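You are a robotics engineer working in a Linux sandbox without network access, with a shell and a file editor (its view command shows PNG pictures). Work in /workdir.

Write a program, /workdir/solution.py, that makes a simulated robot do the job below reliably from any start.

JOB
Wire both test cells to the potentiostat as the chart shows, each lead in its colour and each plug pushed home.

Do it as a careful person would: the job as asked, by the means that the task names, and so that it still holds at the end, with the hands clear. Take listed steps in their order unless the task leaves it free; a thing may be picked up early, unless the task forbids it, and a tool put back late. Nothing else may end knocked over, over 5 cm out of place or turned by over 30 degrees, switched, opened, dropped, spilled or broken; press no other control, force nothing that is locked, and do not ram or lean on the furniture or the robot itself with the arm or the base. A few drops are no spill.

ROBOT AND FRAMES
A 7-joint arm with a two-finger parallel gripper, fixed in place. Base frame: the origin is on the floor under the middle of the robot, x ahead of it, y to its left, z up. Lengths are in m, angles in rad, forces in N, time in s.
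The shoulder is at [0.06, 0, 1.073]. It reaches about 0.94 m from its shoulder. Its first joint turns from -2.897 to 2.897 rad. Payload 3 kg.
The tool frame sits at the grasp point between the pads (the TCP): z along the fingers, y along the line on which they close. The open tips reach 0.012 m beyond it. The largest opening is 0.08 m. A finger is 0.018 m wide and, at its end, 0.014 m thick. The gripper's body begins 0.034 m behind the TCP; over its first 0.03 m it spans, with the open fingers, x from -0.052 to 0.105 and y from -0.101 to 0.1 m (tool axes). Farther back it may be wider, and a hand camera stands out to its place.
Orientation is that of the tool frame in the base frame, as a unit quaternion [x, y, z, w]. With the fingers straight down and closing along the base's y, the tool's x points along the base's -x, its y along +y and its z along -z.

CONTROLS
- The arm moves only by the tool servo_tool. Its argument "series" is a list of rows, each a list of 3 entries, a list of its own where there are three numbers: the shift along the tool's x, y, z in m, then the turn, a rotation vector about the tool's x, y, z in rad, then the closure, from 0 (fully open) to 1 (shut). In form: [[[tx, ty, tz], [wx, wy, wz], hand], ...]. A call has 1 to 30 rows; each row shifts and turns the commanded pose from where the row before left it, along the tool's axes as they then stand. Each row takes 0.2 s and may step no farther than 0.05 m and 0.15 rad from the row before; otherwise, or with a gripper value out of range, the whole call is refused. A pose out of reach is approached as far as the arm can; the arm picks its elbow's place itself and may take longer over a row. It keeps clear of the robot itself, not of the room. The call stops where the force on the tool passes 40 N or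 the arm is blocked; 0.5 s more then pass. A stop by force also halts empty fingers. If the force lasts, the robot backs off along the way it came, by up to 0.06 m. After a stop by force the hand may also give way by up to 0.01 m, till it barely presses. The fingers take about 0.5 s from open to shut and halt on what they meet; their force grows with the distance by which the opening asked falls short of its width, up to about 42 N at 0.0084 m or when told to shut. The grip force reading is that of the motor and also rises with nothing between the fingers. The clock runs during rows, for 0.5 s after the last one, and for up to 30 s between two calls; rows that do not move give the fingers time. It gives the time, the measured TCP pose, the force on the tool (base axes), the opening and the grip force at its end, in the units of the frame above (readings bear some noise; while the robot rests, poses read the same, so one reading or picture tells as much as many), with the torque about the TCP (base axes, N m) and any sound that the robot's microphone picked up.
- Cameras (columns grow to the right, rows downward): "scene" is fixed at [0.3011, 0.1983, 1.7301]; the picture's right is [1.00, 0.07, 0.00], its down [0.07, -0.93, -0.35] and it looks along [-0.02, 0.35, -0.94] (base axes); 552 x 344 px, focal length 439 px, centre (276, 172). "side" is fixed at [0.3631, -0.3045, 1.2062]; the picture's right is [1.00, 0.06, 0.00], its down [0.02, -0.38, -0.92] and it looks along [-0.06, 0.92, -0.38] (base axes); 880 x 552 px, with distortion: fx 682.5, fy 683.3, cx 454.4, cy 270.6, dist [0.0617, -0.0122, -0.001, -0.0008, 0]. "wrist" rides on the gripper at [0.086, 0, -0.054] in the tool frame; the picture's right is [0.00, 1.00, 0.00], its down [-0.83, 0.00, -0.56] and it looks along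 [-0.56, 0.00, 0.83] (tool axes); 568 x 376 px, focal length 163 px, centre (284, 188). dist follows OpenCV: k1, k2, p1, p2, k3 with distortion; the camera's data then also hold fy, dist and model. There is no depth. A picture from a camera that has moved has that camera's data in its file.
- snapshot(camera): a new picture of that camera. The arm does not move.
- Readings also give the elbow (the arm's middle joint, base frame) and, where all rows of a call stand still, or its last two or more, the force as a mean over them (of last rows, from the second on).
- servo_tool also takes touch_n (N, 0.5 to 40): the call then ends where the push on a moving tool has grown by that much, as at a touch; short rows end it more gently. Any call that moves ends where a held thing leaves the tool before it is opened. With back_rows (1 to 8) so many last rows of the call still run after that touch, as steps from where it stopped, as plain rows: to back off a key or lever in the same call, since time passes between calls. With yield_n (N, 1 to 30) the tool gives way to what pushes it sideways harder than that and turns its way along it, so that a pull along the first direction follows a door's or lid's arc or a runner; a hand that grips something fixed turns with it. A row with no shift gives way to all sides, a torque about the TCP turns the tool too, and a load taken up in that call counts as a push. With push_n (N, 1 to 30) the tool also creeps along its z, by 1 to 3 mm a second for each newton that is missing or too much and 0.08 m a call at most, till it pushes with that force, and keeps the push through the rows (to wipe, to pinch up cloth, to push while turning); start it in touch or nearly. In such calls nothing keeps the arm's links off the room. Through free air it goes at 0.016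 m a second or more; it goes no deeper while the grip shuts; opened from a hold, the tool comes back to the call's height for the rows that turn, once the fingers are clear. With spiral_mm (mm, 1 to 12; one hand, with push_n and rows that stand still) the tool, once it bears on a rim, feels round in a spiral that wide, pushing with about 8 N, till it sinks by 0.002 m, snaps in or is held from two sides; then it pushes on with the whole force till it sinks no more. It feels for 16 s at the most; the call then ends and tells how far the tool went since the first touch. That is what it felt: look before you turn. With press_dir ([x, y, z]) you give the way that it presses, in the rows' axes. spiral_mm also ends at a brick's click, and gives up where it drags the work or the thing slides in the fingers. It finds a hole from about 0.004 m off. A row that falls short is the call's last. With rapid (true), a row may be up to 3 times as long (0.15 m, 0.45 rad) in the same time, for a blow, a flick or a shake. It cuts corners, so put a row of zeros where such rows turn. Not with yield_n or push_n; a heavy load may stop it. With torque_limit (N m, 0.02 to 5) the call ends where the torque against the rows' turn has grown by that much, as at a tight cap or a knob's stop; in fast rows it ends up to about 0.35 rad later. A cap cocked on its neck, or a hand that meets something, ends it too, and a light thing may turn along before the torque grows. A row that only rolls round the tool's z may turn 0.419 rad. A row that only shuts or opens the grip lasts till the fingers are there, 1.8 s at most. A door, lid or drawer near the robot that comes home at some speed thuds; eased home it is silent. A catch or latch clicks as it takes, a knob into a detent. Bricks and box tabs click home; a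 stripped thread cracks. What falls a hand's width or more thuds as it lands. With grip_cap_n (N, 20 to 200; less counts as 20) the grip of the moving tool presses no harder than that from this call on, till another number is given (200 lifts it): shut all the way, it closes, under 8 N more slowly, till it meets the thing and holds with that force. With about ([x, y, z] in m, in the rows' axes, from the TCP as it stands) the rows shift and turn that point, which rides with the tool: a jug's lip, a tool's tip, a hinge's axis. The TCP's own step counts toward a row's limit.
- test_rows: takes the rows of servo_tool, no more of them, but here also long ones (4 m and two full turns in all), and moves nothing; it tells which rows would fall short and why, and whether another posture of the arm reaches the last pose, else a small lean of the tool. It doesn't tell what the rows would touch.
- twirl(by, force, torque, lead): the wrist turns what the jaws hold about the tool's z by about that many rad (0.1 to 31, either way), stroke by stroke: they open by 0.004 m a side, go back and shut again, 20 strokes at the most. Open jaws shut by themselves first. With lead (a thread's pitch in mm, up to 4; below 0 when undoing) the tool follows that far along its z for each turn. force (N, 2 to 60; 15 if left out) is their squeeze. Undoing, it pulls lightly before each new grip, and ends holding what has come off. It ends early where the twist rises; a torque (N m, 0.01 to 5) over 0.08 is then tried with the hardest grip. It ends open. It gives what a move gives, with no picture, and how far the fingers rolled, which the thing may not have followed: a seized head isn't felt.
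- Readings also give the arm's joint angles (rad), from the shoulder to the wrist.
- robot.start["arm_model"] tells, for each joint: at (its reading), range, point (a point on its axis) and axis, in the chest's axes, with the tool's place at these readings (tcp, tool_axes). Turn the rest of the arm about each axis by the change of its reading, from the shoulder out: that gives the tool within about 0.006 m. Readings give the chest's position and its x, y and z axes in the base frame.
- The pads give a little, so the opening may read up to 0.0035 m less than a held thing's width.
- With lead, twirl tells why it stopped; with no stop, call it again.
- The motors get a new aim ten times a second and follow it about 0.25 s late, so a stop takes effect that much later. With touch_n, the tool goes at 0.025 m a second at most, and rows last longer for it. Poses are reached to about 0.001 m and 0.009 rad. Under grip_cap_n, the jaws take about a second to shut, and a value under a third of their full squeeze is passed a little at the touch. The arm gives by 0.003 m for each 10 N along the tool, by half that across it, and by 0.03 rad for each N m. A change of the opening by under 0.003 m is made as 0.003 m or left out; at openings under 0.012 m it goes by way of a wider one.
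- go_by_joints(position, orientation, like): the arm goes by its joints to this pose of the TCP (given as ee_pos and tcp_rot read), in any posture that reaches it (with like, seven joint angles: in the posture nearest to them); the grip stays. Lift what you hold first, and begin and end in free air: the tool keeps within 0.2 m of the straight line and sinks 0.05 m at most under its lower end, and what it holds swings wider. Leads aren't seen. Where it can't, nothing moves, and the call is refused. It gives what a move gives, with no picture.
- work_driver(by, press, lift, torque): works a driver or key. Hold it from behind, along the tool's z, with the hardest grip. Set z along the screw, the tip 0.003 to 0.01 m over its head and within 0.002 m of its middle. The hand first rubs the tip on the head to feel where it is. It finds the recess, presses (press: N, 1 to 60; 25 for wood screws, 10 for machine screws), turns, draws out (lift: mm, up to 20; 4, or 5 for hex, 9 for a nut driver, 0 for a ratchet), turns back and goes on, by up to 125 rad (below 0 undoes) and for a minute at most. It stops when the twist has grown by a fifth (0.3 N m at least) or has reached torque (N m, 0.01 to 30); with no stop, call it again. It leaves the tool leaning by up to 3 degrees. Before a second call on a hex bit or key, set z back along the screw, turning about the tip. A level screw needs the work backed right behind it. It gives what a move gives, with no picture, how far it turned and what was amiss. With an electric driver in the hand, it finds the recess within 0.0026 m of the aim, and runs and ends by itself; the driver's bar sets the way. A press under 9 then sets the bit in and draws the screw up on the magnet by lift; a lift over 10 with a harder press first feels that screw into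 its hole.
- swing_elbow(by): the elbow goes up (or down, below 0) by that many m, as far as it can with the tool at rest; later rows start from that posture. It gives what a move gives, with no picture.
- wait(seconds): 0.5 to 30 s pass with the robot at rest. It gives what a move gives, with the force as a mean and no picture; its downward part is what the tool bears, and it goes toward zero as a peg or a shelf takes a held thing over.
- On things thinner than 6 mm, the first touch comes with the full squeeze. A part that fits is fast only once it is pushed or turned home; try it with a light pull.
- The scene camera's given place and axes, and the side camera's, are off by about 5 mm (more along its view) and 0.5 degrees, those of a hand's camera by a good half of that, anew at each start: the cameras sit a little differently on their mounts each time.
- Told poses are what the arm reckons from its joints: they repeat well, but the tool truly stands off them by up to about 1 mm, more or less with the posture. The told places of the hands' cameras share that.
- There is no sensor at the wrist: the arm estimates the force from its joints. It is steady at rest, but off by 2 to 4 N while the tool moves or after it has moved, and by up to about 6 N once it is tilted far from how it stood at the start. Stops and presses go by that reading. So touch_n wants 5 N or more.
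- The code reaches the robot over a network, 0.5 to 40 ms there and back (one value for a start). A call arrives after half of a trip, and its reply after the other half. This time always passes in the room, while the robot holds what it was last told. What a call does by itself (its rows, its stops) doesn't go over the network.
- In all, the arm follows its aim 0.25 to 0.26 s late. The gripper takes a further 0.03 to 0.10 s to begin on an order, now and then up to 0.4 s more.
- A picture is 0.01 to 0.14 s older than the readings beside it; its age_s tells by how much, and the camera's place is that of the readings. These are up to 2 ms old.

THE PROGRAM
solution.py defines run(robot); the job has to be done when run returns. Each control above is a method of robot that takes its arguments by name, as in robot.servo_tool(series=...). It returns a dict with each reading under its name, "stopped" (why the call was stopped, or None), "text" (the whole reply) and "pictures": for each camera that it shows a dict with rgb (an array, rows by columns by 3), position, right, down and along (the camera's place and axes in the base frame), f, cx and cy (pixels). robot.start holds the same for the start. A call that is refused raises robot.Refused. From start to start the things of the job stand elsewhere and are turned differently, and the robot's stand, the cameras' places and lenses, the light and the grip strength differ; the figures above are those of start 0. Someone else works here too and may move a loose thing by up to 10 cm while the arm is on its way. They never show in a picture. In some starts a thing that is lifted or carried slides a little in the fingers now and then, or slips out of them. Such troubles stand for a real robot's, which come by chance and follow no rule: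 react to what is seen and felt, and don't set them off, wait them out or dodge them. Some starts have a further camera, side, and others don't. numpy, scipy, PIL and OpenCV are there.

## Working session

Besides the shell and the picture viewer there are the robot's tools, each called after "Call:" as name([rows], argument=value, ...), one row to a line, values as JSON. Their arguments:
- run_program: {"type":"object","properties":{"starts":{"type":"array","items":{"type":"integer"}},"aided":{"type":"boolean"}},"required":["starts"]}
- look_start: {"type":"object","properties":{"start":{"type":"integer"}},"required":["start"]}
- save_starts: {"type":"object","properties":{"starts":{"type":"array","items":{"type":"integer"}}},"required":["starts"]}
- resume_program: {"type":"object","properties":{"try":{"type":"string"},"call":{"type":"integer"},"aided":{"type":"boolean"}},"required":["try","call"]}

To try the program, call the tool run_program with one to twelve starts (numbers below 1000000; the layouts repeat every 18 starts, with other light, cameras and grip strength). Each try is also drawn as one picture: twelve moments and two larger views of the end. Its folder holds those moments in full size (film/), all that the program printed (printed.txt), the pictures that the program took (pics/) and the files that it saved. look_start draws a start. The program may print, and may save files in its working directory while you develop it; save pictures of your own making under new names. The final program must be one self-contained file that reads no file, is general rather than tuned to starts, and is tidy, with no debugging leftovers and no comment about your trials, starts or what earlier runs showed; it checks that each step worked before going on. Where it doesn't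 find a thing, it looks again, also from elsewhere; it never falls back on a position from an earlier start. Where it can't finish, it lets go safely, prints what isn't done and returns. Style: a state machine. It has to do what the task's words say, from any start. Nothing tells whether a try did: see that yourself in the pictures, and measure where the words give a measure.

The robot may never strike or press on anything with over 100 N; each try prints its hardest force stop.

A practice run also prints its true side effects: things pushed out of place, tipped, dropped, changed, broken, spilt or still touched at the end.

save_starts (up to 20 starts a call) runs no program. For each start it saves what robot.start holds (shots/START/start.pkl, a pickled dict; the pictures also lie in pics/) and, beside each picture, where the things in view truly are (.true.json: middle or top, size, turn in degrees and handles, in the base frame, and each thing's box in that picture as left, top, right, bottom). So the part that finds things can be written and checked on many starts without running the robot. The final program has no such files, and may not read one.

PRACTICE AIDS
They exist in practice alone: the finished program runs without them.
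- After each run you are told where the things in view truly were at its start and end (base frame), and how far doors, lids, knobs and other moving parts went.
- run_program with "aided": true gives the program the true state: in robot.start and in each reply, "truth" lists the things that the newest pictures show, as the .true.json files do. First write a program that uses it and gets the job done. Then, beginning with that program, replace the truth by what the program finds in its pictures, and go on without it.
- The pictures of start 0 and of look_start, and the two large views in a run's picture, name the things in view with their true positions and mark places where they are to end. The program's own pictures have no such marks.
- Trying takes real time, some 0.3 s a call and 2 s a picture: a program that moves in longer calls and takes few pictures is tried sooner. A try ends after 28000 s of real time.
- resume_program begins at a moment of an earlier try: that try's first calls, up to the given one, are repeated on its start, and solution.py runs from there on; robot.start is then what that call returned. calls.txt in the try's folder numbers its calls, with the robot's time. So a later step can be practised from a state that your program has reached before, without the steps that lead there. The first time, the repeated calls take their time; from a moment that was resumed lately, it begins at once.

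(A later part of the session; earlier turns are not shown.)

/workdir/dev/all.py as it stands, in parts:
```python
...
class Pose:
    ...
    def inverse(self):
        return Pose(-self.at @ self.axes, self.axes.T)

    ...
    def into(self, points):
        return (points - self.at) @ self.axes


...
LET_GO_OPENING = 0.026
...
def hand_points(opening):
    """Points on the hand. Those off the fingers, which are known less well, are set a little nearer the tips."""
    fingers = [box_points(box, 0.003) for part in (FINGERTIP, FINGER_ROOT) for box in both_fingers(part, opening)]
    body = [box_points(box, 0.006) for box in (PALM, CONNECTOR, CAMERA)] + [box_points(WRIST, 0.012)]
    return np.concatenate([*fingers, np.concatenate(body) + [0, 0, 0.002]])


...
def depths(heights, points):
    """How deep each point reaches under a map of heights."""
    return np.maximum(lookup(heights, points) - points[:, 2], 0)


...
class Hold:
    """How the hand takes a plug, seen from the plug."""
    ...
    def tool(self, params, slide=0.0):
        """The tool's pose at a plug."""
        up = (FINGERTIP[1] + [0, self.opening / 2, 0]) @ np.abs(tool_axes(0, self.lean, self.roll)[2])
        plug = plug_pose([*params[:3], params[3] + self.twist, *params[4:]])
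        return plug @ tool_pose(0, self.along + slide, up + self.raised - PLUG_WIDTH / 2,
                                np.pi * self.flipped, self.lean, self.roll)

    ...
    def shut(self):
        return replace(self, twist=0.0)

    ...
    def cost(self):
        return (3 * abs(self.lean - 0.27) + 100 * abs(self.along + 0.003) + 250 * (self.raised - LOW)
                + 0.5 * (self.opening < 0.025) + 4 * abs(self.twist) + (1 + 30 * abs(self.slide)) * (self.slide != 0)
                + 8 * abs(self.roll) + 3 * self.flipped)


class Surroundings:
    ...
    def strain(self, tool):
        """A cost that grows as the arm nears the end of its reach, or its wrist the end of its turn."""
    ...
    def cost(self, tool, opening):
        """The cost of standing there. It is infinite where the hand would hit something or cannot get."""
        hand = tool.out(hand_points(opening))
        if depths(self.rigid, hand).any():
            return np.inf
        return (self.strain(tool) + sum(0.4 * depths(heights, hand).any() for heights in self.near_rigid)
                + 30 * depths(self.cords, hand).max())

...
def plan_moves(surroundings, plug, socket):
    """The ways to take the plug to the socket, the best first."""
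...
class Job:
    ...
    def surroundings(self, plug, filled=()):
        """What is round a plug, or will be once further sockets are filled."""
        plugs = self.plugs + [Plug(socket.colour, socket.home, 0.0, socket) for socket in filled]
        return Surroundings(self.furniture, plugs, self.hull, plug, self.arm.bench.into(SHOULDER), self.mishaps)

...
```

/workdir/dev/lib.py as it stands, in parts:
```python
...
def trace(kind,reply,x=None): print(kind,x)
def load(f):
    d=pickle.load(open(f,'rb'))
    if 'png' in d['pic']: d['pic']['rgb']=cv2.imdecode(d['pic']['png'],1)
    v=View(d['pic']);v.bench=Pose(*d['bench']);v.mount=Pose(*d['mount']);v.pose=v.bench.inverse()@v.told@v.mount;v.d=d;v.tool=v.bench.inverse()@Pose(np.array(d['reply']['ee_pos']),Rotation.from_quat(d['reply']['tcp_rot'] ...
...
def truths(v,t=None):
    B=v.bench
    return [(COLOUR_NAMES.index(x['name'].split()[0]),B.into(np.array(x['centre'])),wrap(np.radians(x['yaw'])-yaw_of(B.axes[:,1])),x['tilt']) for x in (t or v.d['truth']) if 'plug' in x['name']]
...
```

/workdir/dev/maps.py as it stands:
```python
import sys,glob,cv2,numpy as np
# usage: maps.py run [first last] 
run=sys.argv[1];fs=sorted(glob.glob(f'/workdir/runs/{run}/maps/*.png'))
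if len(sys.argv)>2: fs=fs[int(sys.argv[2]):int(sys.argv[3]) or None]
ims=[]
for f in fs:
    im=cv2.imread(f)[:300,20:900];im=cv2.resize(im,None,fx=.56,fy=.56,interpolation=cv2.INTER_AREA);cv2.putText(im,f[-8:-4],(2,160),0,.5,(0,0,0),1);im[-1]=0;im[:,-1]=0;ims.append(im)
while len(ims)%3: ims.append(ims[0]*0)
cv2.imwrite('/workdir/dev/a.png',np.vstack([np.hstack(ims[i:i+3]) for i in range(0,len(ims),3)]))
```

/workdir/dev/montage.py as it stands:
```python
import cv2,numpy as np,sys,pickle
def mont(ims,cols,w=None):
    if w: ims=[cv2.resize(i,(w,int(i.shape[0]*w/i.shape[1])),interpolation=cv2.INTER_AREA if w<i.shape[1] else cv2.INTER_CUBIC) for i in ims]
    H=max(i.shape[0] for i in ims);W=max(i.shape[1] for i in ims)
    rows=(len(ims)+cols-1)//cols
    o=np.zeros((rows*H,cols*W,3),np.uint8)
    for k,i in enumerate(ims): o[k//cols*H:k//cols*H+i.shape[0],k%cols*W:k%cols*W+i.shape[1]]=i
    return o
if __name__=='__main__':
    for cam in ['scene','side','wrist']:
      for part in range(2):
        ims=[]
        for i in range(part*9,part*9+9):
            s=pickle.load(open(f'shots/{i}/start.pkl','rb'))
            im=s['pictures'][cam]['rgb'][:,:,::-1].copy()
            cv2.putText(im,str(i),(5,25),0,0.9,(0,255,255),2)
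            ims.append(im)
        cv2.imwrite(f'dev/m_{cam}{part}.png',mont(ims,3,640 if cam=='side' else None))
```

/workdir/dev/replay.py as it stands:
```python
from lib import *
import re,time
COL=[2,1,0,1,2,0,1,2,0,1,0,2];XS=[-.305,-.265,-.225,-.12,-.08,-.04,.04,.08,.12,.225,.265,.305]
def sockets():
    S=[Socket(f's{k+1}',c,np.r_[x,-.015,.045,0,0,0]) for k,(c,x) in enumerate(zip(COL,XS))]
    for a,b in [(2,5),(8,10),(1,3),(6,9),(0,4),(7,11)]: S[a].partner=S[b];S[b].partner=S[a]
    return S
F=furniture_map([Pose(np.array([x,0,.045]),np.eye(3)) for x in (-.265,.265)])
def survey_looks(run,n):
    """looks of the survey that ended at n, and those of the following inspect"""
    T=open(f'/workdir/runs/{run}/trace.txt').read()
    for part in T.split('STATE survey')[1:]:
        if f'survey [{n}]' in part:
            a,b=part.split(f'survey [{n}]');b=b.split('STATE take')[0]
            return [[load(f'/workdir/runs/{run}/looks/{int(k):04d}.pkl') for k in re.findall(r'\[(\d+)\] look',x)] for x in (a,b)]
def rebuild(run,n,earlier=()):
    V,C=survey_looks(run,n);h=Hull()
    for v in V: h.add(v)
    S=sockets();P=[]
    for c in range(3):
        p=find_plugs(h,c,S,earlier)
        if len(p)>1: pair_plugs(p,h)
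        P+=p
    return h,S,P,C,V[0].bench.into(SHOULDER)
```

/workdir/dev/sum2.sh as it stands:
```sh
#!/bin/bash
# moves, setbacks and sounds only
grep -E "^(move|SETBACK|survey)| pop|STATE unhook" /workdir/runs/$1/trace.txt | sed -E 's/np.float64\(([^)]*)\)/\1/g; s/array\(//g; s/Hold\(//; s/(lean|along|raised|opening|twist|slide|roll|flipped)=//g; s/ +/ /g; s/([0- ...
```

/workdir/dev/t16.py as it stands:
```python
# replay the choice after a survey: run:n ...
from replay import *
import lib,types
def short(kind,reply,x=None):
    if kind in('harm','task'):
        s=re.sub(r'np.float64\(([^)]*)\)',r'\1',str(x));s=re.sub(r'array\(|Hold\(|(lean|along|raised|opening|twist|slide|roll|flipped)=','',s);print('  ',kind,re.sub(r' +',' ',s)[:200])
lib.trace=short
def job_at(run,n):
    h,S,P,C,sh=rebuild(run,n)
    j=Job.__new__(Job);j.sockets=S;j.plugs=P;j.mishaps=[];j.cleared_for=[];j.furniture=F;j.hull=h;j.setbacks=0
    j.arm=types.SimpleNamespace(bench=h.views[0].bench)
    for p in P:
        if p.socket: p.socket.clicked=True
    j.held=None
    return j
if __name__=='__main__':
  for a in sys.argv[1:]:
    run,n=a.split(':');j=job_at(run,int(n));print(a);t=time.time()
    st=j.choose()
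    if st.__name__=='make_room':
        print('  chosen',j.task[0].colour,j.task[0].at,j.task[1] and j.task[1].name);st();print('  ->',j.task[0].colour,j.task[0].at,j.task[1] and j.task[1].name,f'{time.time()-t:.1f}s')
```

View /workdir/dev/a.png

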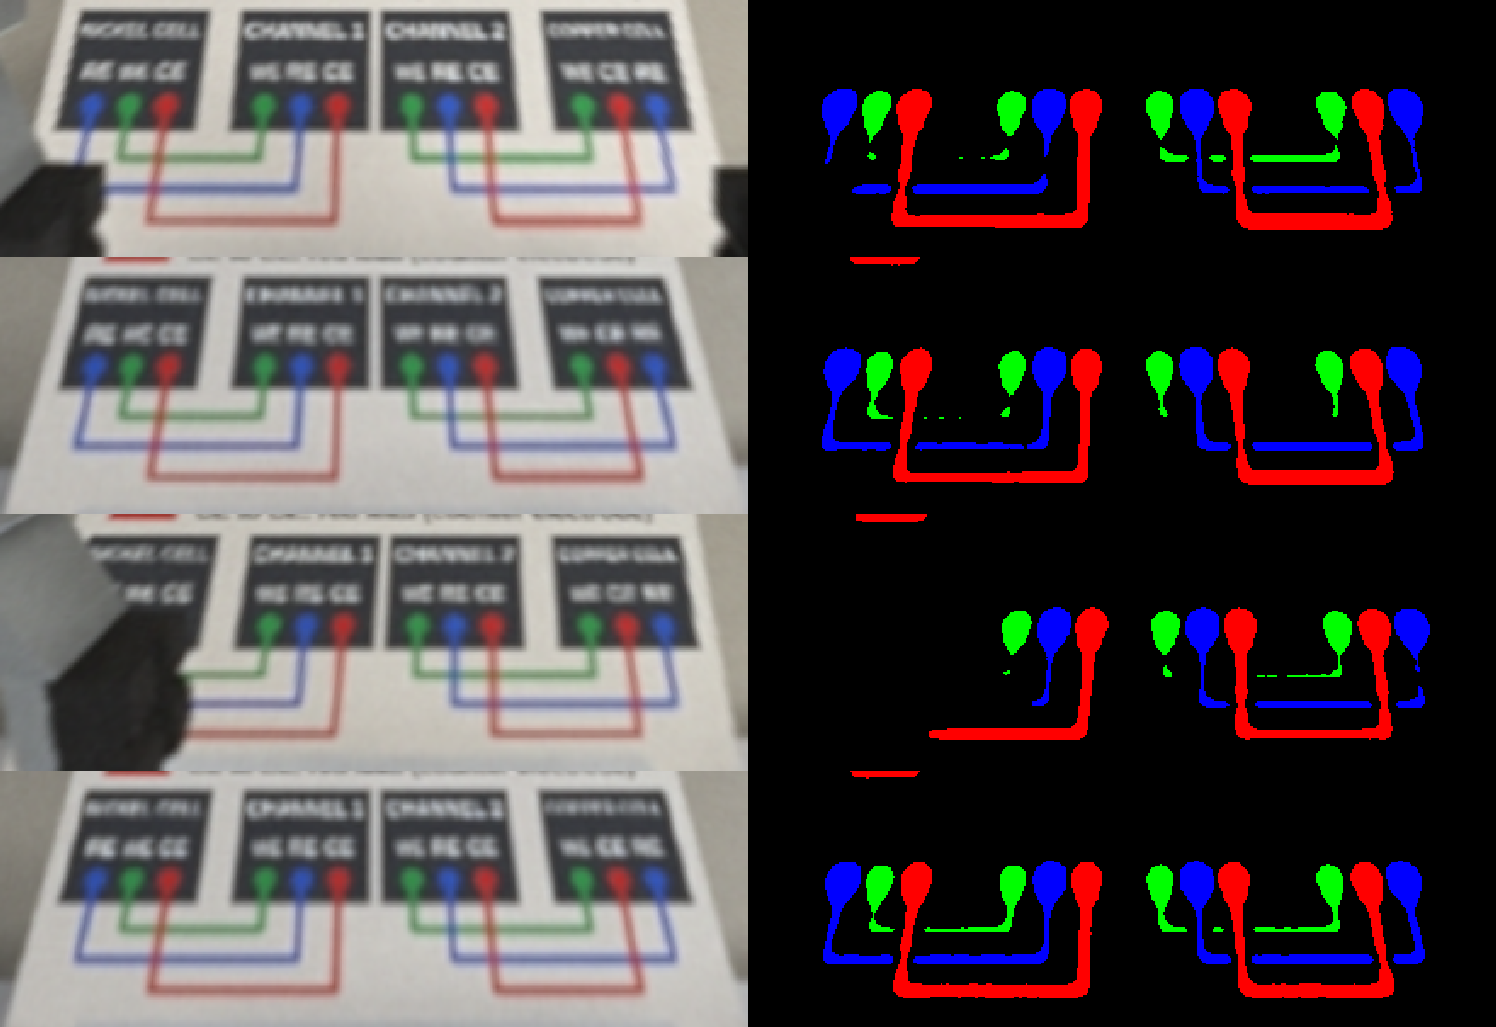

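```bash
cd /workdir/dev; grep -A2 "^sockets" ../runs/015_start30/trace.txt; grep ^calib ../runs/015_start30/trace.txt | cut -c1-300; cat > t20.py <<'EOF'
from t16 import *
j=job_at('015_start30',350)
p=[p for p in j.plugs if not p.socket][1];print(p.at)
S=j.surroundings(p);s=j.sockets[2]
for lean in (.15,.25,.35,.45):
  for along in (-.003,-.007,-.011):
    out=[]
    for roll in (0,.15,-.15,.3,-.3):
        t=Hold(lean,along).tool([*s.home[:5],roll]);hand=t.out(hand_points(LET_GO_OPENING));d=depths(S.rigid,hand)
        out.append(f'{S.strain(t):.1f}/{d.max():.3f}/{S.cost(t,LET_GO_OPENING):.1f}')
    print(lean,along,out,hand[d.argmax()])
m=plan_moves(S,p,s);print(m[:1])
EOF
python t20.py 2>&1 | cut -c1-250
```

```text
sockets [[-0.2655 -0.0147  0.0449]
 [-0.04   -0.015   0.0451]
 [ 0.2653 -0.0147  0.0451]]
calib (72, np.float64(0.13973712171568203), array([ 0.0022,  0.0017,  0.0063,  0.0015, -0.0047,  0.0019, -0.2667,  0.0083,  0.0433, -0.0052, -0.0012,  0.0063,  0.0435, -0.0059,  0.264 ,  0.0048,  0.0435, -0.008 ]))
[-0.293  -0.1363  0.008 ]
0.15 -0.003 ['0.0/0.001/inf', '0.0/0.016/inf', '0.0/0.103/inf', '0.0/0.033/inf', '0.0/0.107/inf'] [-0.2565  0.0273  0.0928]
0.15 -0.007 ['0.0/0.000/1.4', '0.0/0.011/inf', '0.0/0.007/inf', '0.0/0.007/inf', '0.0/0.011/inf'] [-0.2531 -0.0189  0.0428]
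0.15 -0.011 ['0.0/0.000/1.5', '0.0/0.010/inf', '0.0/0.007/inf', '0.0/0.006/inf', '0.0/0.011/inf'] [-0.2531 -0.0229  0.0428]
0.25 -0.003 ['0.0/0.000/1.4', '0.0/0.011/inf', '0.0/0.007/inf', '0.0/0.007/inf', '0.0/0.011/inf'] [-0.253  -0.0084  0.0426]
0.25 -0.007 ['0.0/0.000/1.4', '0.0/0.011/inf', '0.0/0.007/inf', '0.0/0.007/inf', '0.0/0.011/inf'] [-0.253  -0.0124  0.0426]
0.25 -0.011 ['0.0/0.000/1.5', '0.0/0.011/inf', '0.0/0.007/inf', '0.0/0.007/inf', '0.0/0.011/inf'] [-0.253  -0.0164  0.0426]
0.35 -0.003 ['0.0/0.000/1.5', '0.0/0.011/inf', '0.0/0.007/inf', '0.0/0.007/inf', '0.0/0.011/inf'] [-0.253  -0.0205  0.0425]
0.35 -0.007 ['0.0/0.000/1.5', '0.0/0.011/inf', '0.0/0.007/inf', '0.0/0.007/inf', '0.0/0.011/inf'] [-0.253  -0.0245  0.0425]
0.35 -0.011 ['0.0/0.000/1.5', '0.0/0.011/inf', '0.0/0.007/inf', '0.0/0.007/inf', '0.0/0.011/inf'] [-0.253  -0.0285  0.0425]
0.45 -0.003 ['0.0/0.036/inf', '0.0/0.039/inf', '0.0/0.040/inf', '0.0/0.043/inf', '0.0/0.044/inf'] [-0.2517 -0.0047  0.0381]
0.45 -0.007 ['0.0/0.000/1.5', '0.0/0.011/inf', '0.0/0.007/inf', '0.0/0.007/inf', '0.0/0.011/inf'] [-0.253  -0.0309  0.0425]
0.45 -0.011 ['0.0/0.000/1.5', '0.0/0.011/inf', '0.0/0.007/inf', '0.0/0.007/inf', '0.0/0.011/inf'] [-0.253  -0.0283  0.0426]
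[Move(cost=np.float64(6.504855252829303), plug=Plug(colour=0, params=array([-0.293 , -0.1363,  0.008 , -0.4698, -0.03  ,  0.0007]), share=np.float64(0.7621621621621621), socket=None, mate=Plug(colour=0, params=array([-0.3461, -0.1082,  0.008 , -0.477
       [-0.3599, -0.1349],
       [-0.3622, -0.1393],
       [-0.3645, -0.1437],
       [-0.3668, -0.1482],
       [-0.3691, -0.1526],
       [-0.3714, -0.1571],
       [-0.3737, -0.1615],
       [-0.376 , -0.166 ],
       [-0.3783, -0.1704],
       [-0.3806, -0.1748],
       [-0.3829, -0.1793],
       [-0.3852, -0.1837],
       [-0.3875, -0.1882],
       [-0.3898, -0.1926],
       [-0.392 , -0.197 ],
       [-0.3943, -0.2015],
       [-0.3966, -0.2059],
       [-0.3989, -0.2104],
       [-0.4008, -0.215 ],
       [-0.4026, -0.2197],
       [-0.404 , -0.2245],
       [-0.4054, -0.2293],
       [-0.4067, -0.2341],
       [-0.4081, -0.2389],
       [-0.409 , -0.2438],
       [-0.4099, -0.2487],
       [-0.4102, -0.2537],
       [-0.4101, -0.2587],
       [-0.4088, -0.2635],
       [-0.407 , -0.2682],
       [-0.404 , -0.2723],
       [-0.4011, -0.2763],
       [-0.3973, -0.2795],
       [-0.3928, -0.2817],
       [-0.3879, -0.2827],
       [-0.3829, -0.2824],
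       [-0.3781, -0.2809],
       [-0.3739, -0.2783],
       [-0.3699, -0.2753],
       [-0.3662, -0.2719],
       [-0.3629, -0.2681],
       [-0.36  , -0.264 ],
       [-0.3571, -0.26  ],
       [-0.3542, -0.2559],
       [-0.3518, -0.2515],
       [-0.3493, -0.2472],
       [-0.3468, -0.2429],
       [-0.3443, -0.2385],
       [-0.3418, -0.2342],
       [-0.3394, -0.2298],
       [-0.3369, -0.2255],
       [-0.3344, -0.2211],
       [-0.3319, -0.2168],
       [-0.3299, -0.2122],
       [-0.3279, -0.2077],
       [-0.3258, -0.2031],
       [-0.3238, -0.1985],
       [-0.3218, -0.194 ],
       [-0.3197, -0.1894],
       [-0.3177, -0.1848],
       [-0.3157, -0.1803],
       [-0.3136, -0.1757],
       [-0.3112, -0.1713],
       [-0.3087, -0.167 ],
       [-0.3062, -0.1627],
       [-0.3037, -0.1583]])), cord=array([[-0.3037, -0.1583],
       [-0.3062, -0.1627],
       [-0.3087, -0.167 ],
       [-0.3112, -0.1713],
       [-0.3136, -0.1757],
       [-0.3157, -0.1803],
       [-0.3177, -0.1848],
       [-0.3197, -0.1894],
       [-0.3218, -0.194 ],
       [-0.3238, -0.1985],
       [-0.3258, -0.2031],
       [-0.3279, -0.2077],
       [-0.3299, -0.2122],
       [-0.3319, -0.2168],
       [-0.3344, -0.2211],
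       [-0.3369, -0.2255],
       [-0.3394, -0.2298],
       [-0.3418, -0.2342],
       [-0.3443, -0.2385],
       [-0.3468, -0.2429],
       [-0.3493, -0.2472],
       [-0.3518, -0.2515],
       [-0.3542, -0.2559],
       [-0.3571, -0.26  ],
       [-0.36  , -0.264 ],
       [-0.3629, -0.2681],
       [-0.3662, -0.2719],
       [-0.3699, -0.2753],
       [-0.3739, -0.2783],
       [-0.3781, -0.2809],
       [-0.3829, -0.2824],
       [-0.3879, -0.2827],
       [-0.3928, -0.2817],
       [-0.3973, -0.2795],
       [-0.4011, -0.2763],
       [-0.404 , -0.2723],
       [-0.407 , -0.2682],
       [-0.4088, -0.2635],
       [-0.4101, -0.2587],
       [-0.4102, -0.2537],
       [-0.4099, -0.2487],
       [-0.409 , -0.2438],
       [-0.4081, -0.2389],
       [-0.4067, -0.2341],
       [-0.4054, -0.2293],
       [-0.404 , -0.2245],
       [-0.4026, -0.2197],
       [-0.4008, -0.215 ],
       [-0.3989, -0.2104],
       [-0.3966, -0.2059],
       [-0.3943, -0.2015],
       [-0.392 , -0.197 ],
       [-0.3898, -0.1926],
       [-0.3875, -0.1882],
       [-0.3852, -0.1837],
       [-0.3829, -0.1793],
       [-0.3806, -0.1748],
       [-0.3783, -0.1704],
       [-0.376 , -0.166 ],
       [-0.3737, -0.1615],
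       [-0.3714, -0.1571],
       [-0.3691, -0.1526],
       [-0.3668, -0.1482],
       [-0.3645, -0.1437],
       [-0.3622, -0.1393],
       [-0.3599, -0.1349],
       [-0.3576, -0.1304]])), hold=Hold(lean=0.35, along=-0.003, raised=0.0015, opening=0.03, twist=0, slide=np.float64(0.02), roll=0.0, flipped=False), goal=array([-0.225, -0.015,  0.045,  0.   ,  0.   ,  0.   ]), socket=Socket(name='s3', colour=0, 
```

```bash
cd /workdir; dev/sum2.sh 015_start50 170; cd dev; python maps.py 015_start50 0 21
```

```text
[30] move ([-0.202, -0.084, 0.008 , 0.122, 'green socket 2', 0.860, 0.25, -0.007, 0.001, 0.03, 0, 0.0, 0.0, False), [-0.265, -0.014, 0.044, 0. )
[71] move ([-0.140, -0.067, 0.008 , -0.555, 'green socket 4', 1.558, 0.35, -0.011, 0.001, 0.03, 0, 0.0, 0.0, False), [-0.12 , -0.015 , 0.045, 0. )
[112] move ([ 0.277, -0.104, 0.008 , 0.326, False, 1.457, 0.25, -0.003, 0.001, 0.03, 0, 0.0, 0, False), [ 0.277, -0.16 , 0.008 , 0. )
[148] move ([ 0.089 , -0.064, 0.008 , -0.268, False, 3.003, 0.25, -0.003, 0.001, 0.03, 0, 0.0, 0, False), [ 0.089, -0.12 , 0.008, 0. )
[182] move ([ 0.218, -0.088, 0.008 , 0.093, 'red socket 11', 0.860, 0.25, -0.007, 0.001, 0.03, 0, 0.0, 0.0, False), [ 0.265, -0.014, 0.045 , 0. )
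[221] move ([ 0.151, -0.084, 0.008 , 0.590, 'red socket 9', 1.738, 0.25, -0.011, 0.001, 0.03, 0, 0.0, 0.0, False), [ 0.12 , -0.015 , 0.045, 0. )
[260] move ([ 0.097, -0.112, 0.008 , -0.364, 'blue socket 12', 1.260, 0.25, -0.003, 0.001, 0.03, 0, 0.0, 0.0, False), [ 0.305, -0.014, 0.045 , 0. )
[299] move ([ 0.112, -0.106, 0.008 , 0.878, 'TUG', 12.910, 0.05, 0.0, 0.001, 0.016, 0, 0.0, 0.0, False), [ 0.140, -0.181, 0.008 , 0.878)
SETBACK A plug had to be drawn clear first.
[336] move ([ 0.127, -0.131, 0.008 , 1.023, 'TUG', 18.064, 0.05, 0.0, 0.001, 0.016, 0, 0.0, 0.0, False), [ 0.159, -0.204, 0.008 , 1.023)
SETBACK A plug had to be drawn clear first.
[374] move ([ 0.080, -0.144, 0.008 , 1.235, False, 13.282, 0.25, 0.026, 0.001, 0.04, -0.4, 0.0, 0, False), [ 0.080, -0.1 , 0.008 , 0. )
SETBACK A plug had to be drawn clear first.
[412] move ([ 0.088, -0.090, 0.008 , 0.697, 'blue socket 8', 3.305, 0.25, -0.011, 0.001, 0.03, 0, 0.0, 0.0, False), [ 0.08 , -0.015 , 0.045, 0. )
[453] move ([ 0.269, -0.150, 0.008 , 0.570, 'green socket 10', 1.349, 0.25, -0.007, 0.001, 0.03, 0, 0.0, 0.0, False), [ 0.225, -0.014, 0.045 , 0. )
[492] move ([ 0.331, -0.079, 0.008 , -0.554, 'green socket 7', 5.420, 0.25, -0.011, 0.004, 0.034, 0.2, 0.0, 0.0, False), [ 0.04 , -0.015 , 0.045, 0. )
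[533] move ([-0.245 , -0.220, 0.008 , -0.500, 'red socket 3', 1.824, 0.25, -0.003, 0.001, 0.03, 0, 0.0, 0.0, False), [-0.225, -0.014, 0.044, 0. )
[574] move ([-0.327, -0.152, 0.008 , 1.138, 'red socket 6', 2.9, 0.25, -0.007, 0.001, 0.03, 0, 0.02, 0.0, False), [-0.04 , -0.015 , 0.045, 0. )
[606] move ([ 0.046, -0.171, 0.008 , 1.727, False, 11.229, 0.25, 0.026, 0.001, 0.034, -0.2, 0.0, 0, False), [ 0.006, -0.14 , 0.008 , 0. )
SETBACK A plug had to be drawn clear first.
[634] move ([ 0.011, -0.138, 0.008 , 0.961, 'blue socket 5', 2.215, 0.25, -0.003, 0.001, 0.03, 0, 0.0, 0.0, False), [-0.08 , -0.015 , 0.045, 0. )
[665] move ([ 0.044, -0.239, 0.008 , 2.612, 'blue socket 1', 1.433, 0.25, -0.003, 0.001, 0.03, 0, 0.0, 0.0, False), [-0.305, -0.014, 0.044, 0. )
SETBACK The plug caught on something or slipped.
[695] SETBACK No plug can be taken as things lie.
[709] SETBACK No plug can be taken as things lie.
[723] SETBACK No plug can be taken as things lie.
[737] move ([ 0.303, -0.016, 0.045, -0.061 , -0.001, -0. ]), 'blue socket 1', 7.875, 0.15, -0.003, 0.004, 0.023, 0, 0.0, 0.0, False), [-0.305, -0.014, 0.044, 0. )
 [749] t1173.2 p[0.581, -0.038, 0.790] F[0.1, 0.5, -1.4] [-0.02, 0.52, -1.38] gap0.014 pop 
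SETBACK The plug caught on something or slipped.
[766] move ([-0.079, -0.015, 0.047, 0.028, 0.251, -0. ]), 'blue socket 12', 16.200, 0.35, -0.003, 0.001, 0.023, 0, 0.0, 0.0, False), [ 0.305, -0.014, 0.045 , 0. )
 [778] t1248.0 p[0.581, 0.344, 0.788] F[2.1, 1.8, 1.0] [2.14, 1.77, 0.86] gap0.014 pop 
[814] SETBACK The plug is out of reach.
[830] SETBACK The plug is out of reach.
[848] SETBACK The plug is out of reach.
[864] move ([ 0.080, -0.015, 0.047, -0.016, 0.257, -0. ]), 'blue socket 1', 16.489, 0.35, -0.003, 0.001, 0.023, 0, 0.0, 0.0, False), [-0.305, -0.014, 0.044, 0. )
 [874] t1413.4 p[0.579, 0.184, 0.789] F[2.5, 0.6, 1.7] [2.36, 0.29, 1.53] gap0.014 pop 
SETBACK The plug caught on something or slipped.
[892] move ([-0.000, -0.116, 0.009, 0.698, -0.038, -0. ]), 'blue socket 8', 10.063, 0.25, -0.011, 0.001, 0.04, -0.4, -0.04, 0.0, False), [ 0.08 , -0.015 , 0.045, 0. )
SETBACK The fingers did not shut on the plug alone.
[916] move ([ 0.105, -0.118, 0.008 , 1.315, 'TUG', 12.650, 0.05, 0.0, 0.001, 0.024, -0.4, 0.0, 0.0, False), [ 0.145, -0.187, 0.008 , 0.915)
SETBACK A plug had to be drawn clear first.
```

View /workdir/dev/a.png

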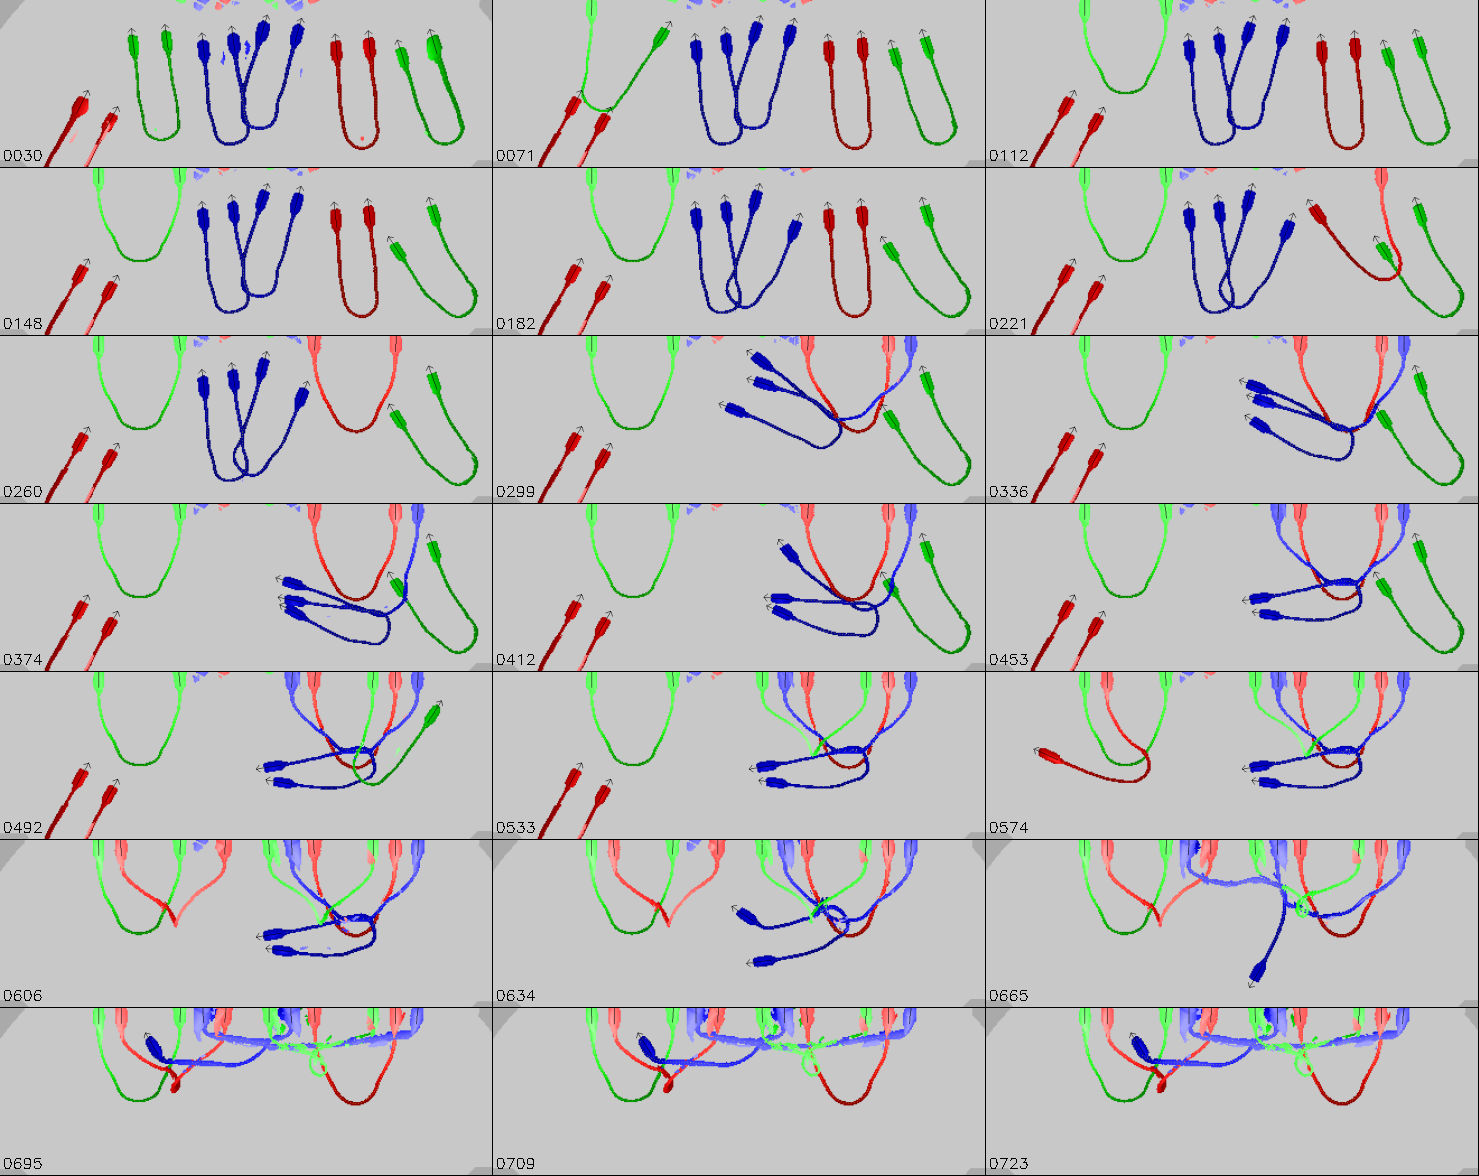

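```bash
cd /workdir; dev/sum2.sh 015_start20 170; grep -B3 -A1 "does not sit" runs/015_start20/trace.txt runs/015_start31/trace.txt | grep -E "held" | sed -E 's/np.float64\(([^)]*)\)/\1/g; s/array\(//g; s/ +/ /g' | cut -c1-200; cd dev; python maps.py 015_start20 0 21
```

```text
[30] move ([ 0.187, -0.169, 0.008 , -0.314, False, 7.955, 0.25, -0.003, 0.001, 0.034, -0.2, -0.05, 0, False), [ 0.127, -0.18 , 0.008 , 0. )
[55] move ([ 0.178, -0.041, 0.008 , 0.364, 'red socket 9', 2.885, 0.25, -0.011, 0.001, 0.034, -0.2, 0.0, 0.0, False), [ 0.12 , -0.015 , 0.044, 0. )
[86] move ([ 0.241 , -0.053, 0.008 , -0.266 , 'red socket 11', 2.746, 0.35, -0.007, 0.001, 0.03, 0, 0.01, 0.0, False), [ 0.264, -0.015, 0.044, 0. )
[126] move ([-0.278, -0.072, 0.008 , 0.159, False, 5.058, 0.25, -0.003, 0.001, 0.03, 0, 0.0, 0, False), [-0.298, -0.14 , 0.008 , 1. )
[162] move ([-0.113 , -0.084, 0.008 , 0.350, False, 2.912, 0.25, -0.003, 0.001, 0.03, 0, 0.0, 0, False), [-0.173, -0.06 , 0.008, 0. )
[196] move ([-0.180, -0.134, 0.008 , -0.177, 'green socket 4', 2.083, 0.25, -0.011, 0.001, 0.03, 0, 0.0, 0.0, False), [-0.12 , -0.015 , 0.044, 0. )
[225] move ([-0.255, -0.082, 0.008 , 0.500, 'green socket 2', 3.2, 0.25, -0.003, 0.001, 0.03, 0, 0.02, 0.0, False), [-0.264, -0.015, 0.045, 0. )
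[265] move ([-0.061, -0.054, 0.008 , -0.135, 'blue socket 5', 2.085, 0.35, -0.003, 0.001, 0.03, 0, 0.0, 0.0, False), [-0.08 , -0.015 , 0.044, 0. )
[304] move ([-0.174, -0.053, 0.008 , 0.33 , 'blue socket 1', 3.21, 0.25, -0.007, 0.004, 0.034, -0.2, 0.0, 0.0, False), [-0.304, -0.015, 0.045, 0. )
[335] move ([ 0.051 , -0.076 , 0.008 , -0.573, False, 2.928, 0.25, -0.003, 0.001, 0.023, 0, 0.0, 0, False), [ 0.011, -0.12 , 0.008, 0. )
[369] move ([ 0.081, -0.105, 0.008 , -0.130, False, 3.071, 0.25, -0.003, 0.001, 0.03, 0, 0.0, 0, False), [ 0.061, -0.18 , 0.008 , 0. )
[403] move ([ 0.128 , -0.178, 0.008 , 0.038, 'green socket 7', 0.860, 0.25, -0.007, 0.001, 0.03, 0, 0.0, 0.0, False), [ 0.04 , -0.015 , 0.044, 0. )
[442] move ([ 0.202, -0.179, 0.008 , -0.048 , 'green socket 10', 2.060, 0.25, -0.011, 0.001, 0.03, 0, 0.0, 0.0, False), [ 0.224, -0.015, 0.044, 0. )
[473] move ([ 0.067, -0.174, 0.008 , -0.201, 'blue socket 12', 1.433, 0.25, -0.003, 0.001, 0.03, 0, 0.0, 0.0, False), [ 0.304, -0.015, 0.044, 0. )
[514] move ([ 0.070, -0.146, 0.008, 1.325, -0.1 , 0. ]), 'blue socket 8', 4.373, 0.45, -0.011, 0.004, 0.034, -0.2, 0.0, 0.0, False), [ 0.08 , -0.015 , 0.044, 0. )
SETBACK The plug does not sit in the fingers as it should.
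[551] move ([ 0.114, -0.092 , 0.008 , 0.656, 'blue socket 8', 3.960, 0.15, -0.011, 0.001, 0.04, -0.4, 0.0, 0.0, False), [ 0.08 , -0.015 , 0.044, 0. )
SETBACK The plug does not sit in the fingers as it should.
[578] move ([ 0.113, -0.098, 0.010, 0.791, -0.078, -0. ]), 'blue socket 8', 4.679, 0.25, -0.003, 0.001, 0.023, 0, 0.0, 0.0, False), [ 0.08 , -0.015 , 0.044, 0. )
[617] move ([-0.173, -0.196, 0.008 , 0.050, 'TUG', 10.428, 0.05, 0.0, 0.001, 0.024, 0, 0.0, 0.0, False), [-0.171, -0.276, 0.008 , 0.050)
SETBACK A plug had to be drawn clear first.
[651] move ([-0.291, -0.157, 0.008 , 0.480, 'red socket 3', 1.365, 0.25, -0.003, 0.001, 0.03, 0, 0.0, 0.0, False), [-0.224, -0.015, 0.045, 0. )
[690] move ([-0.146, -0.099, 0.008 , -0.658, 'red socket 6', 11.811, 0.25, -0.011, 0.004, 0.03, 0, 0.0, 0.0, False), [-0.04 , -0.015 , 0.044, 0. )
SETBACK The plug does not sit in the fingers as it should.
[727] move ([-0.027, -0.064, 0.008 , -0.614, 'red socket 6', 4.19, 0.35, -0.003, 0.004, 0.034, 0.2, 0.0, 0.0, False), [-0.04 , -0.015 , 0.044, 0. )
[766] 
runs/015_start20/trace.txt-held ([-0.0002, 0.009 , -0.0009, 0.0325, 0.0504, 0.0352]), 0.8888888888888888)
runs/015_start20/trace.txt-held ([ 0.0002, 0.0062, 0.0012, 0.0239, 0.0231, -0.0343]), 0.8)
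runs/015_start20/trace.txt-held ([ 0.0007, 0.0073, -0.0016, 0.0094, 0.0561, 0.0039]), 0.8252427184466019)
runs/015_start31/trace.txt-held ([ 0.0004, 0.0072, -0.0004, 0.0028, -0.0085, -0.0045]), 0.8461538461538461)
```

View /workdir/dev/a.png

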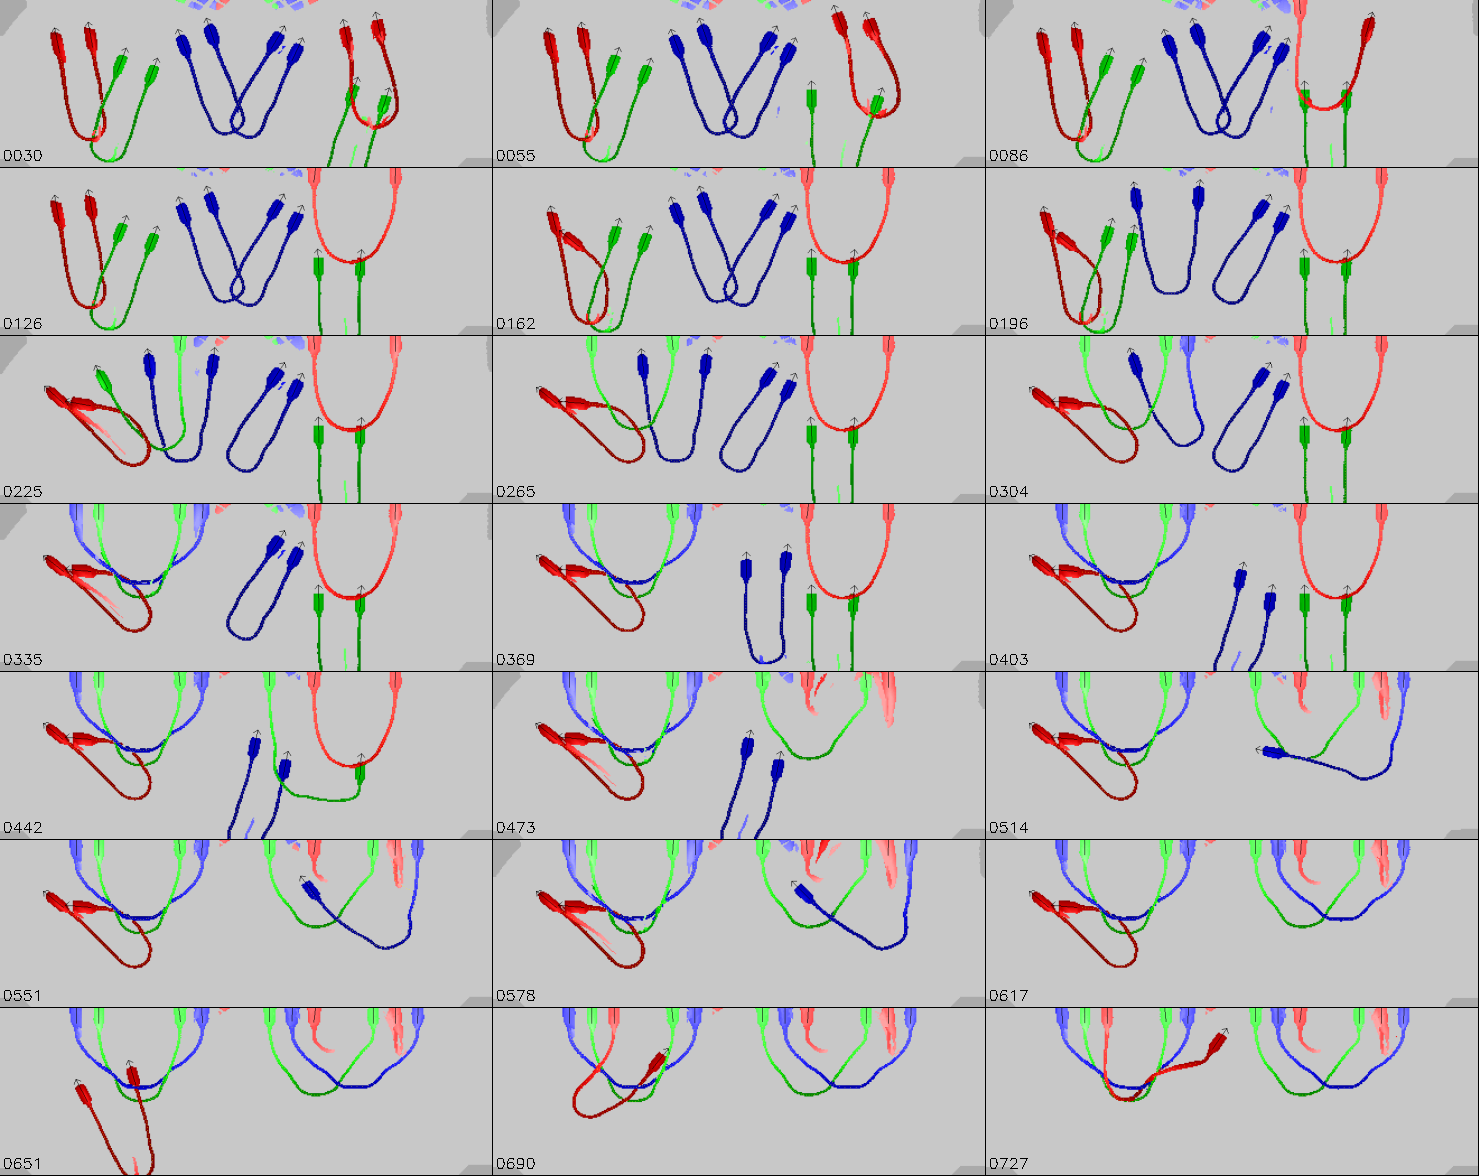

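```bash
cd /workdir/dev; cat > t21.py <<'EOF'
from lib import *
import re
rows=[]
for run in sorted(glob.glob('/workdir/runs/01[45]_start*')):
    L=open(run+'/trace.txt').read().split('\n');hold=None;first=False
    for i,l in enumerate(L):
        if l.startswith('move'):
            h=re.search(r'Hold\((.*?flipped=\w+)\)',l)[1];hold=eval('Hold('+h+')');first=True
        if l.startswith('held'):
            n=int(re.search(r'\[(\d+)\] look',L[i-1])[1]);m=np.array([float(x) for x in re.findall(r'-?\d+\.\d*',l)])
            v=load(f'{run}/looks/{n:04d}.pkl');exp=v.tool@hold.shut().tool(np.zeros(6)).inverse()
            T=[t for t in truths(v)]
            d=[exp.into(t[1]) for t in T];k=np.argmin([np.linalg.norm(x) for x in d]) if d else None
            tr=d[k] if k is not None and np.linalg.norm(d[k])<.03 else np.full(3,np.nan)
            if first: rows.append((run[-11:],n,hold.along,hold.lean,hold.twist,hold.raised,m[1],tr[1],m[2],tr[2],m[4],m[6]))
            first=False
for a in (-.003,-.007,-.011):
    R=np.array([r[6:] for r in rows if r[2]==a]);print(a,len(R),'meas y',np.nanpercentile(R[:,0],[5,50,95])*1e3,'true y',np.nanpercentile(R[:,1],[5,50,95])*1e3,'diff',np.nanpercentile(R[:,0]-R[:,1],[5,50,95])*1e3)
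for r in rows:
    if abs(r[6])>.0035 or abs(r[10])>.2 or r[11]<.6: print(r[:6],np.array(r[6:]))
EOF
python t21.py
```

```text
-0.003 126 meas y [-3.175 -1.3    0.7  ] true y [0.0101 2.6147 4.2438] diff [-5.2198 -3.6859 -2.0978]
-0.007 91 meas y [-2.9 -0.9  4.1] true y [0.6498 2.5779 6.109 ] diff [-4.687  -3.1967 -0.9945]
-0.011 80 meas y [-0.4   1.95  7.2 ] true y [0.9936 3.1087 8.641 ] diff [-3.5738 -1.2175  1.1022]
('/014_start1', 415, -0.007, 0.25, 0.4, 0.0015) [ 0.0072  0.0061 -0.0005 -0.0007  0.0239  0.8198]
('/014_start1', 444, -0.011, 0.25, 0.4, 0.0015) [ 0.0047  0.002  -0.002  -0.0016  0.0395  0.8198]
('014_start13', 239, -0.011, 0.25, 0, 0.0015) [ 0.0054     nan -0.0019     nan  0.028   0.8349]
('014_start13', 321, -0.011, 0.45, 0.2, 0.0015) [0.004  0.0047 0.0007 0.0003 0.0864 0.8641]
('014_start14', 585, -0.007, 0.25, 0.4, 0.0015) [ 0.0081  0.0082 -0.     -0.0003  0.0738  0.8148]
('014_start14', 855, -0.011, 0.25, 0.4, 0.0015) [ 0.0086  0.0103  0.0001  0.0007 -0.0058  0.8182]
('014_start14', 921, -0.003, 0.25, -0.2, 0.0015) [ 0.0009  0.0036 -0.0009 -0.0004  0.0564  0.5983]
('014_start14', 1062, -0.007, 0.15, 0, 0.0015) [ 0.01    0.0136  0.0019  0.0009 -0.0078  0.5676]
('014_start14', 1129, -0.003, 0.35, 0.2, 0.0015) [-0.0003  0.0047  0.0008 -0.0008 -0.      0.566 ]
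('014_start17', 70, -0.007, 0.25, 0.4, 0.0015) [ 0.0037  0.0036 -0.0013 -0.0016  0.0142  0.8198]
('014_start17', 435, -0.003, 0.25, 0, 0.0015) [-0.0042 -0.0009  0.0013 -0.0006 -0.0162  0.843 ]
('/014_start4', 74, -0.011, 0.35, 0.2, 0.0015) [ 0.0042     nan -0.0005     nan  0.0239  0.8788]
('/014_start4', 269, -0.011, 0.25, -0.2, 0.0015) [ 0.0042  0.0044 -0.001  -0.0006 -0.0085  0.835 ]
('/014_start9', 231, -0.011, 0.35, -0.4, 0.0045) [ 0.0072     nan -0.0014     nan  0.0471  0.8854]
('015_start18', 304, -0.011, 0.35, -0.2, 0.0015) [ 0.004   0.0034 -0.0001 -0.0009  0.0351  0.7053]
('015_start18', 334, -0.011, 0.25, -0.2, 0.0015) [ 0.0051  0.0044 -0.0016 -0.0015  0.0066  0.8283]
('015_start18', 363, -0.011, 0.45, 0.2, 0.0015) [ 0.0039  0.0039 -0.0009 -0.002   0.0144  0.7558]
('015_start20', 525, -0.011, 0.45, -0.2, 0.0045) [ 0.009   0.0092 -0.0009 -0.0006  0.0504  0.8889]
('015_start20', 562, -0.011, 0.15, -0.4, 0.0015) [0.0062 0.0086 0.0012 0.0009 0.0231 0.8   ]
('015_start20', 701, -0.011, 0.25, 0, 0.0045) [ 0.0073  0.0068 -0.0016 -0.0001  0.0561  0.8252]
('015_start21', 249, -0.003, 0.25, -0.4, 0.0015) [-0.0041 -0.0003  0.0009  0.0001 -0.0307  0.8814]
('015_start21', 371, -0.003, 0.25, 0.2, 0.0015) [-0.0036  0.0001  0.0005 -0.0003 -0.0322  0.822 ]
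('015_start26', 193, -0.007, 0.15, 0.4, 0.0015) [0.0046 0.0065 0.0008 0.0005 0.004  0.812 ]
('015_start26', 223, -0.003, 0.35, 0, 0.0015) [-0.0044 -0.0009  0.0008  0.0001 -0.0632  0.8108]
('015_start26', 336, -0.003, 0.25, 0, 0.0015) [-0.0036  0.0009  0.0014  0.0003 -0.0237  0.7851]
('015_start27', 94, -0.011, 0.25, 0, 0.0015) [ 0.0041  0.005  -0.001  -0.0001 -0.0266  0.8469]
('015_start27', 274, -0.011, 0.35, -0.2, 0.0015) [0.004  0.0058 0.0004 0.0009 0.0041 0.6737]
('015_start27', 423, -0.003, 0.35, -0.4, 0.0015) [-0.0053 -0.0014  0.001  -0.0001 -0.0513  0.7905]
('015_start30', 144, -0.011, 0.25, -0.2, 0.0015) [ 0.0037     nan -0.0008     nan -0.032   0.8785]
('015_start30', 332, -0.003, 0.25, 0, 0.0015) [-0.002   0.0005  0.0011  0.0011  0.0263  0.4884]
('015_start31', 241, -0.011, 0.35, 0.4, 0.0015) [ 0.0072  0.0078 -0.0004 -0.0005 -0.0085  0.8462]
('015_start31', 301, -0.011, 0.35, 0.4, 0.0015) [0.004  0.0063 0.0006 0.0012 0.0893 0.8283]
('015_start32', 463, -0.011, 0.25, 0.2, 0.0045) [ 0.0049  0.0047 -0.0002  0.0016 -0.0026  0.87  ]
('015_start32', 672, -0.011, 0.25, 0.4, 0.0015) [ 0.0038  0.008   0.0011  0.0007 -0.0357  0.8614]
('015_start33', 70, -0.011, 0.25, 0.4, 0.0015) [ 0.0046  0.0088  0.0007  0.0003 -0.0323  0.8317]
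('015_start33', 186, -0.007, 0.35, 0.2, 0.0015) [ 0.0045  0.0055  0.0001  0.0002 -0.0031  0.7921]
```

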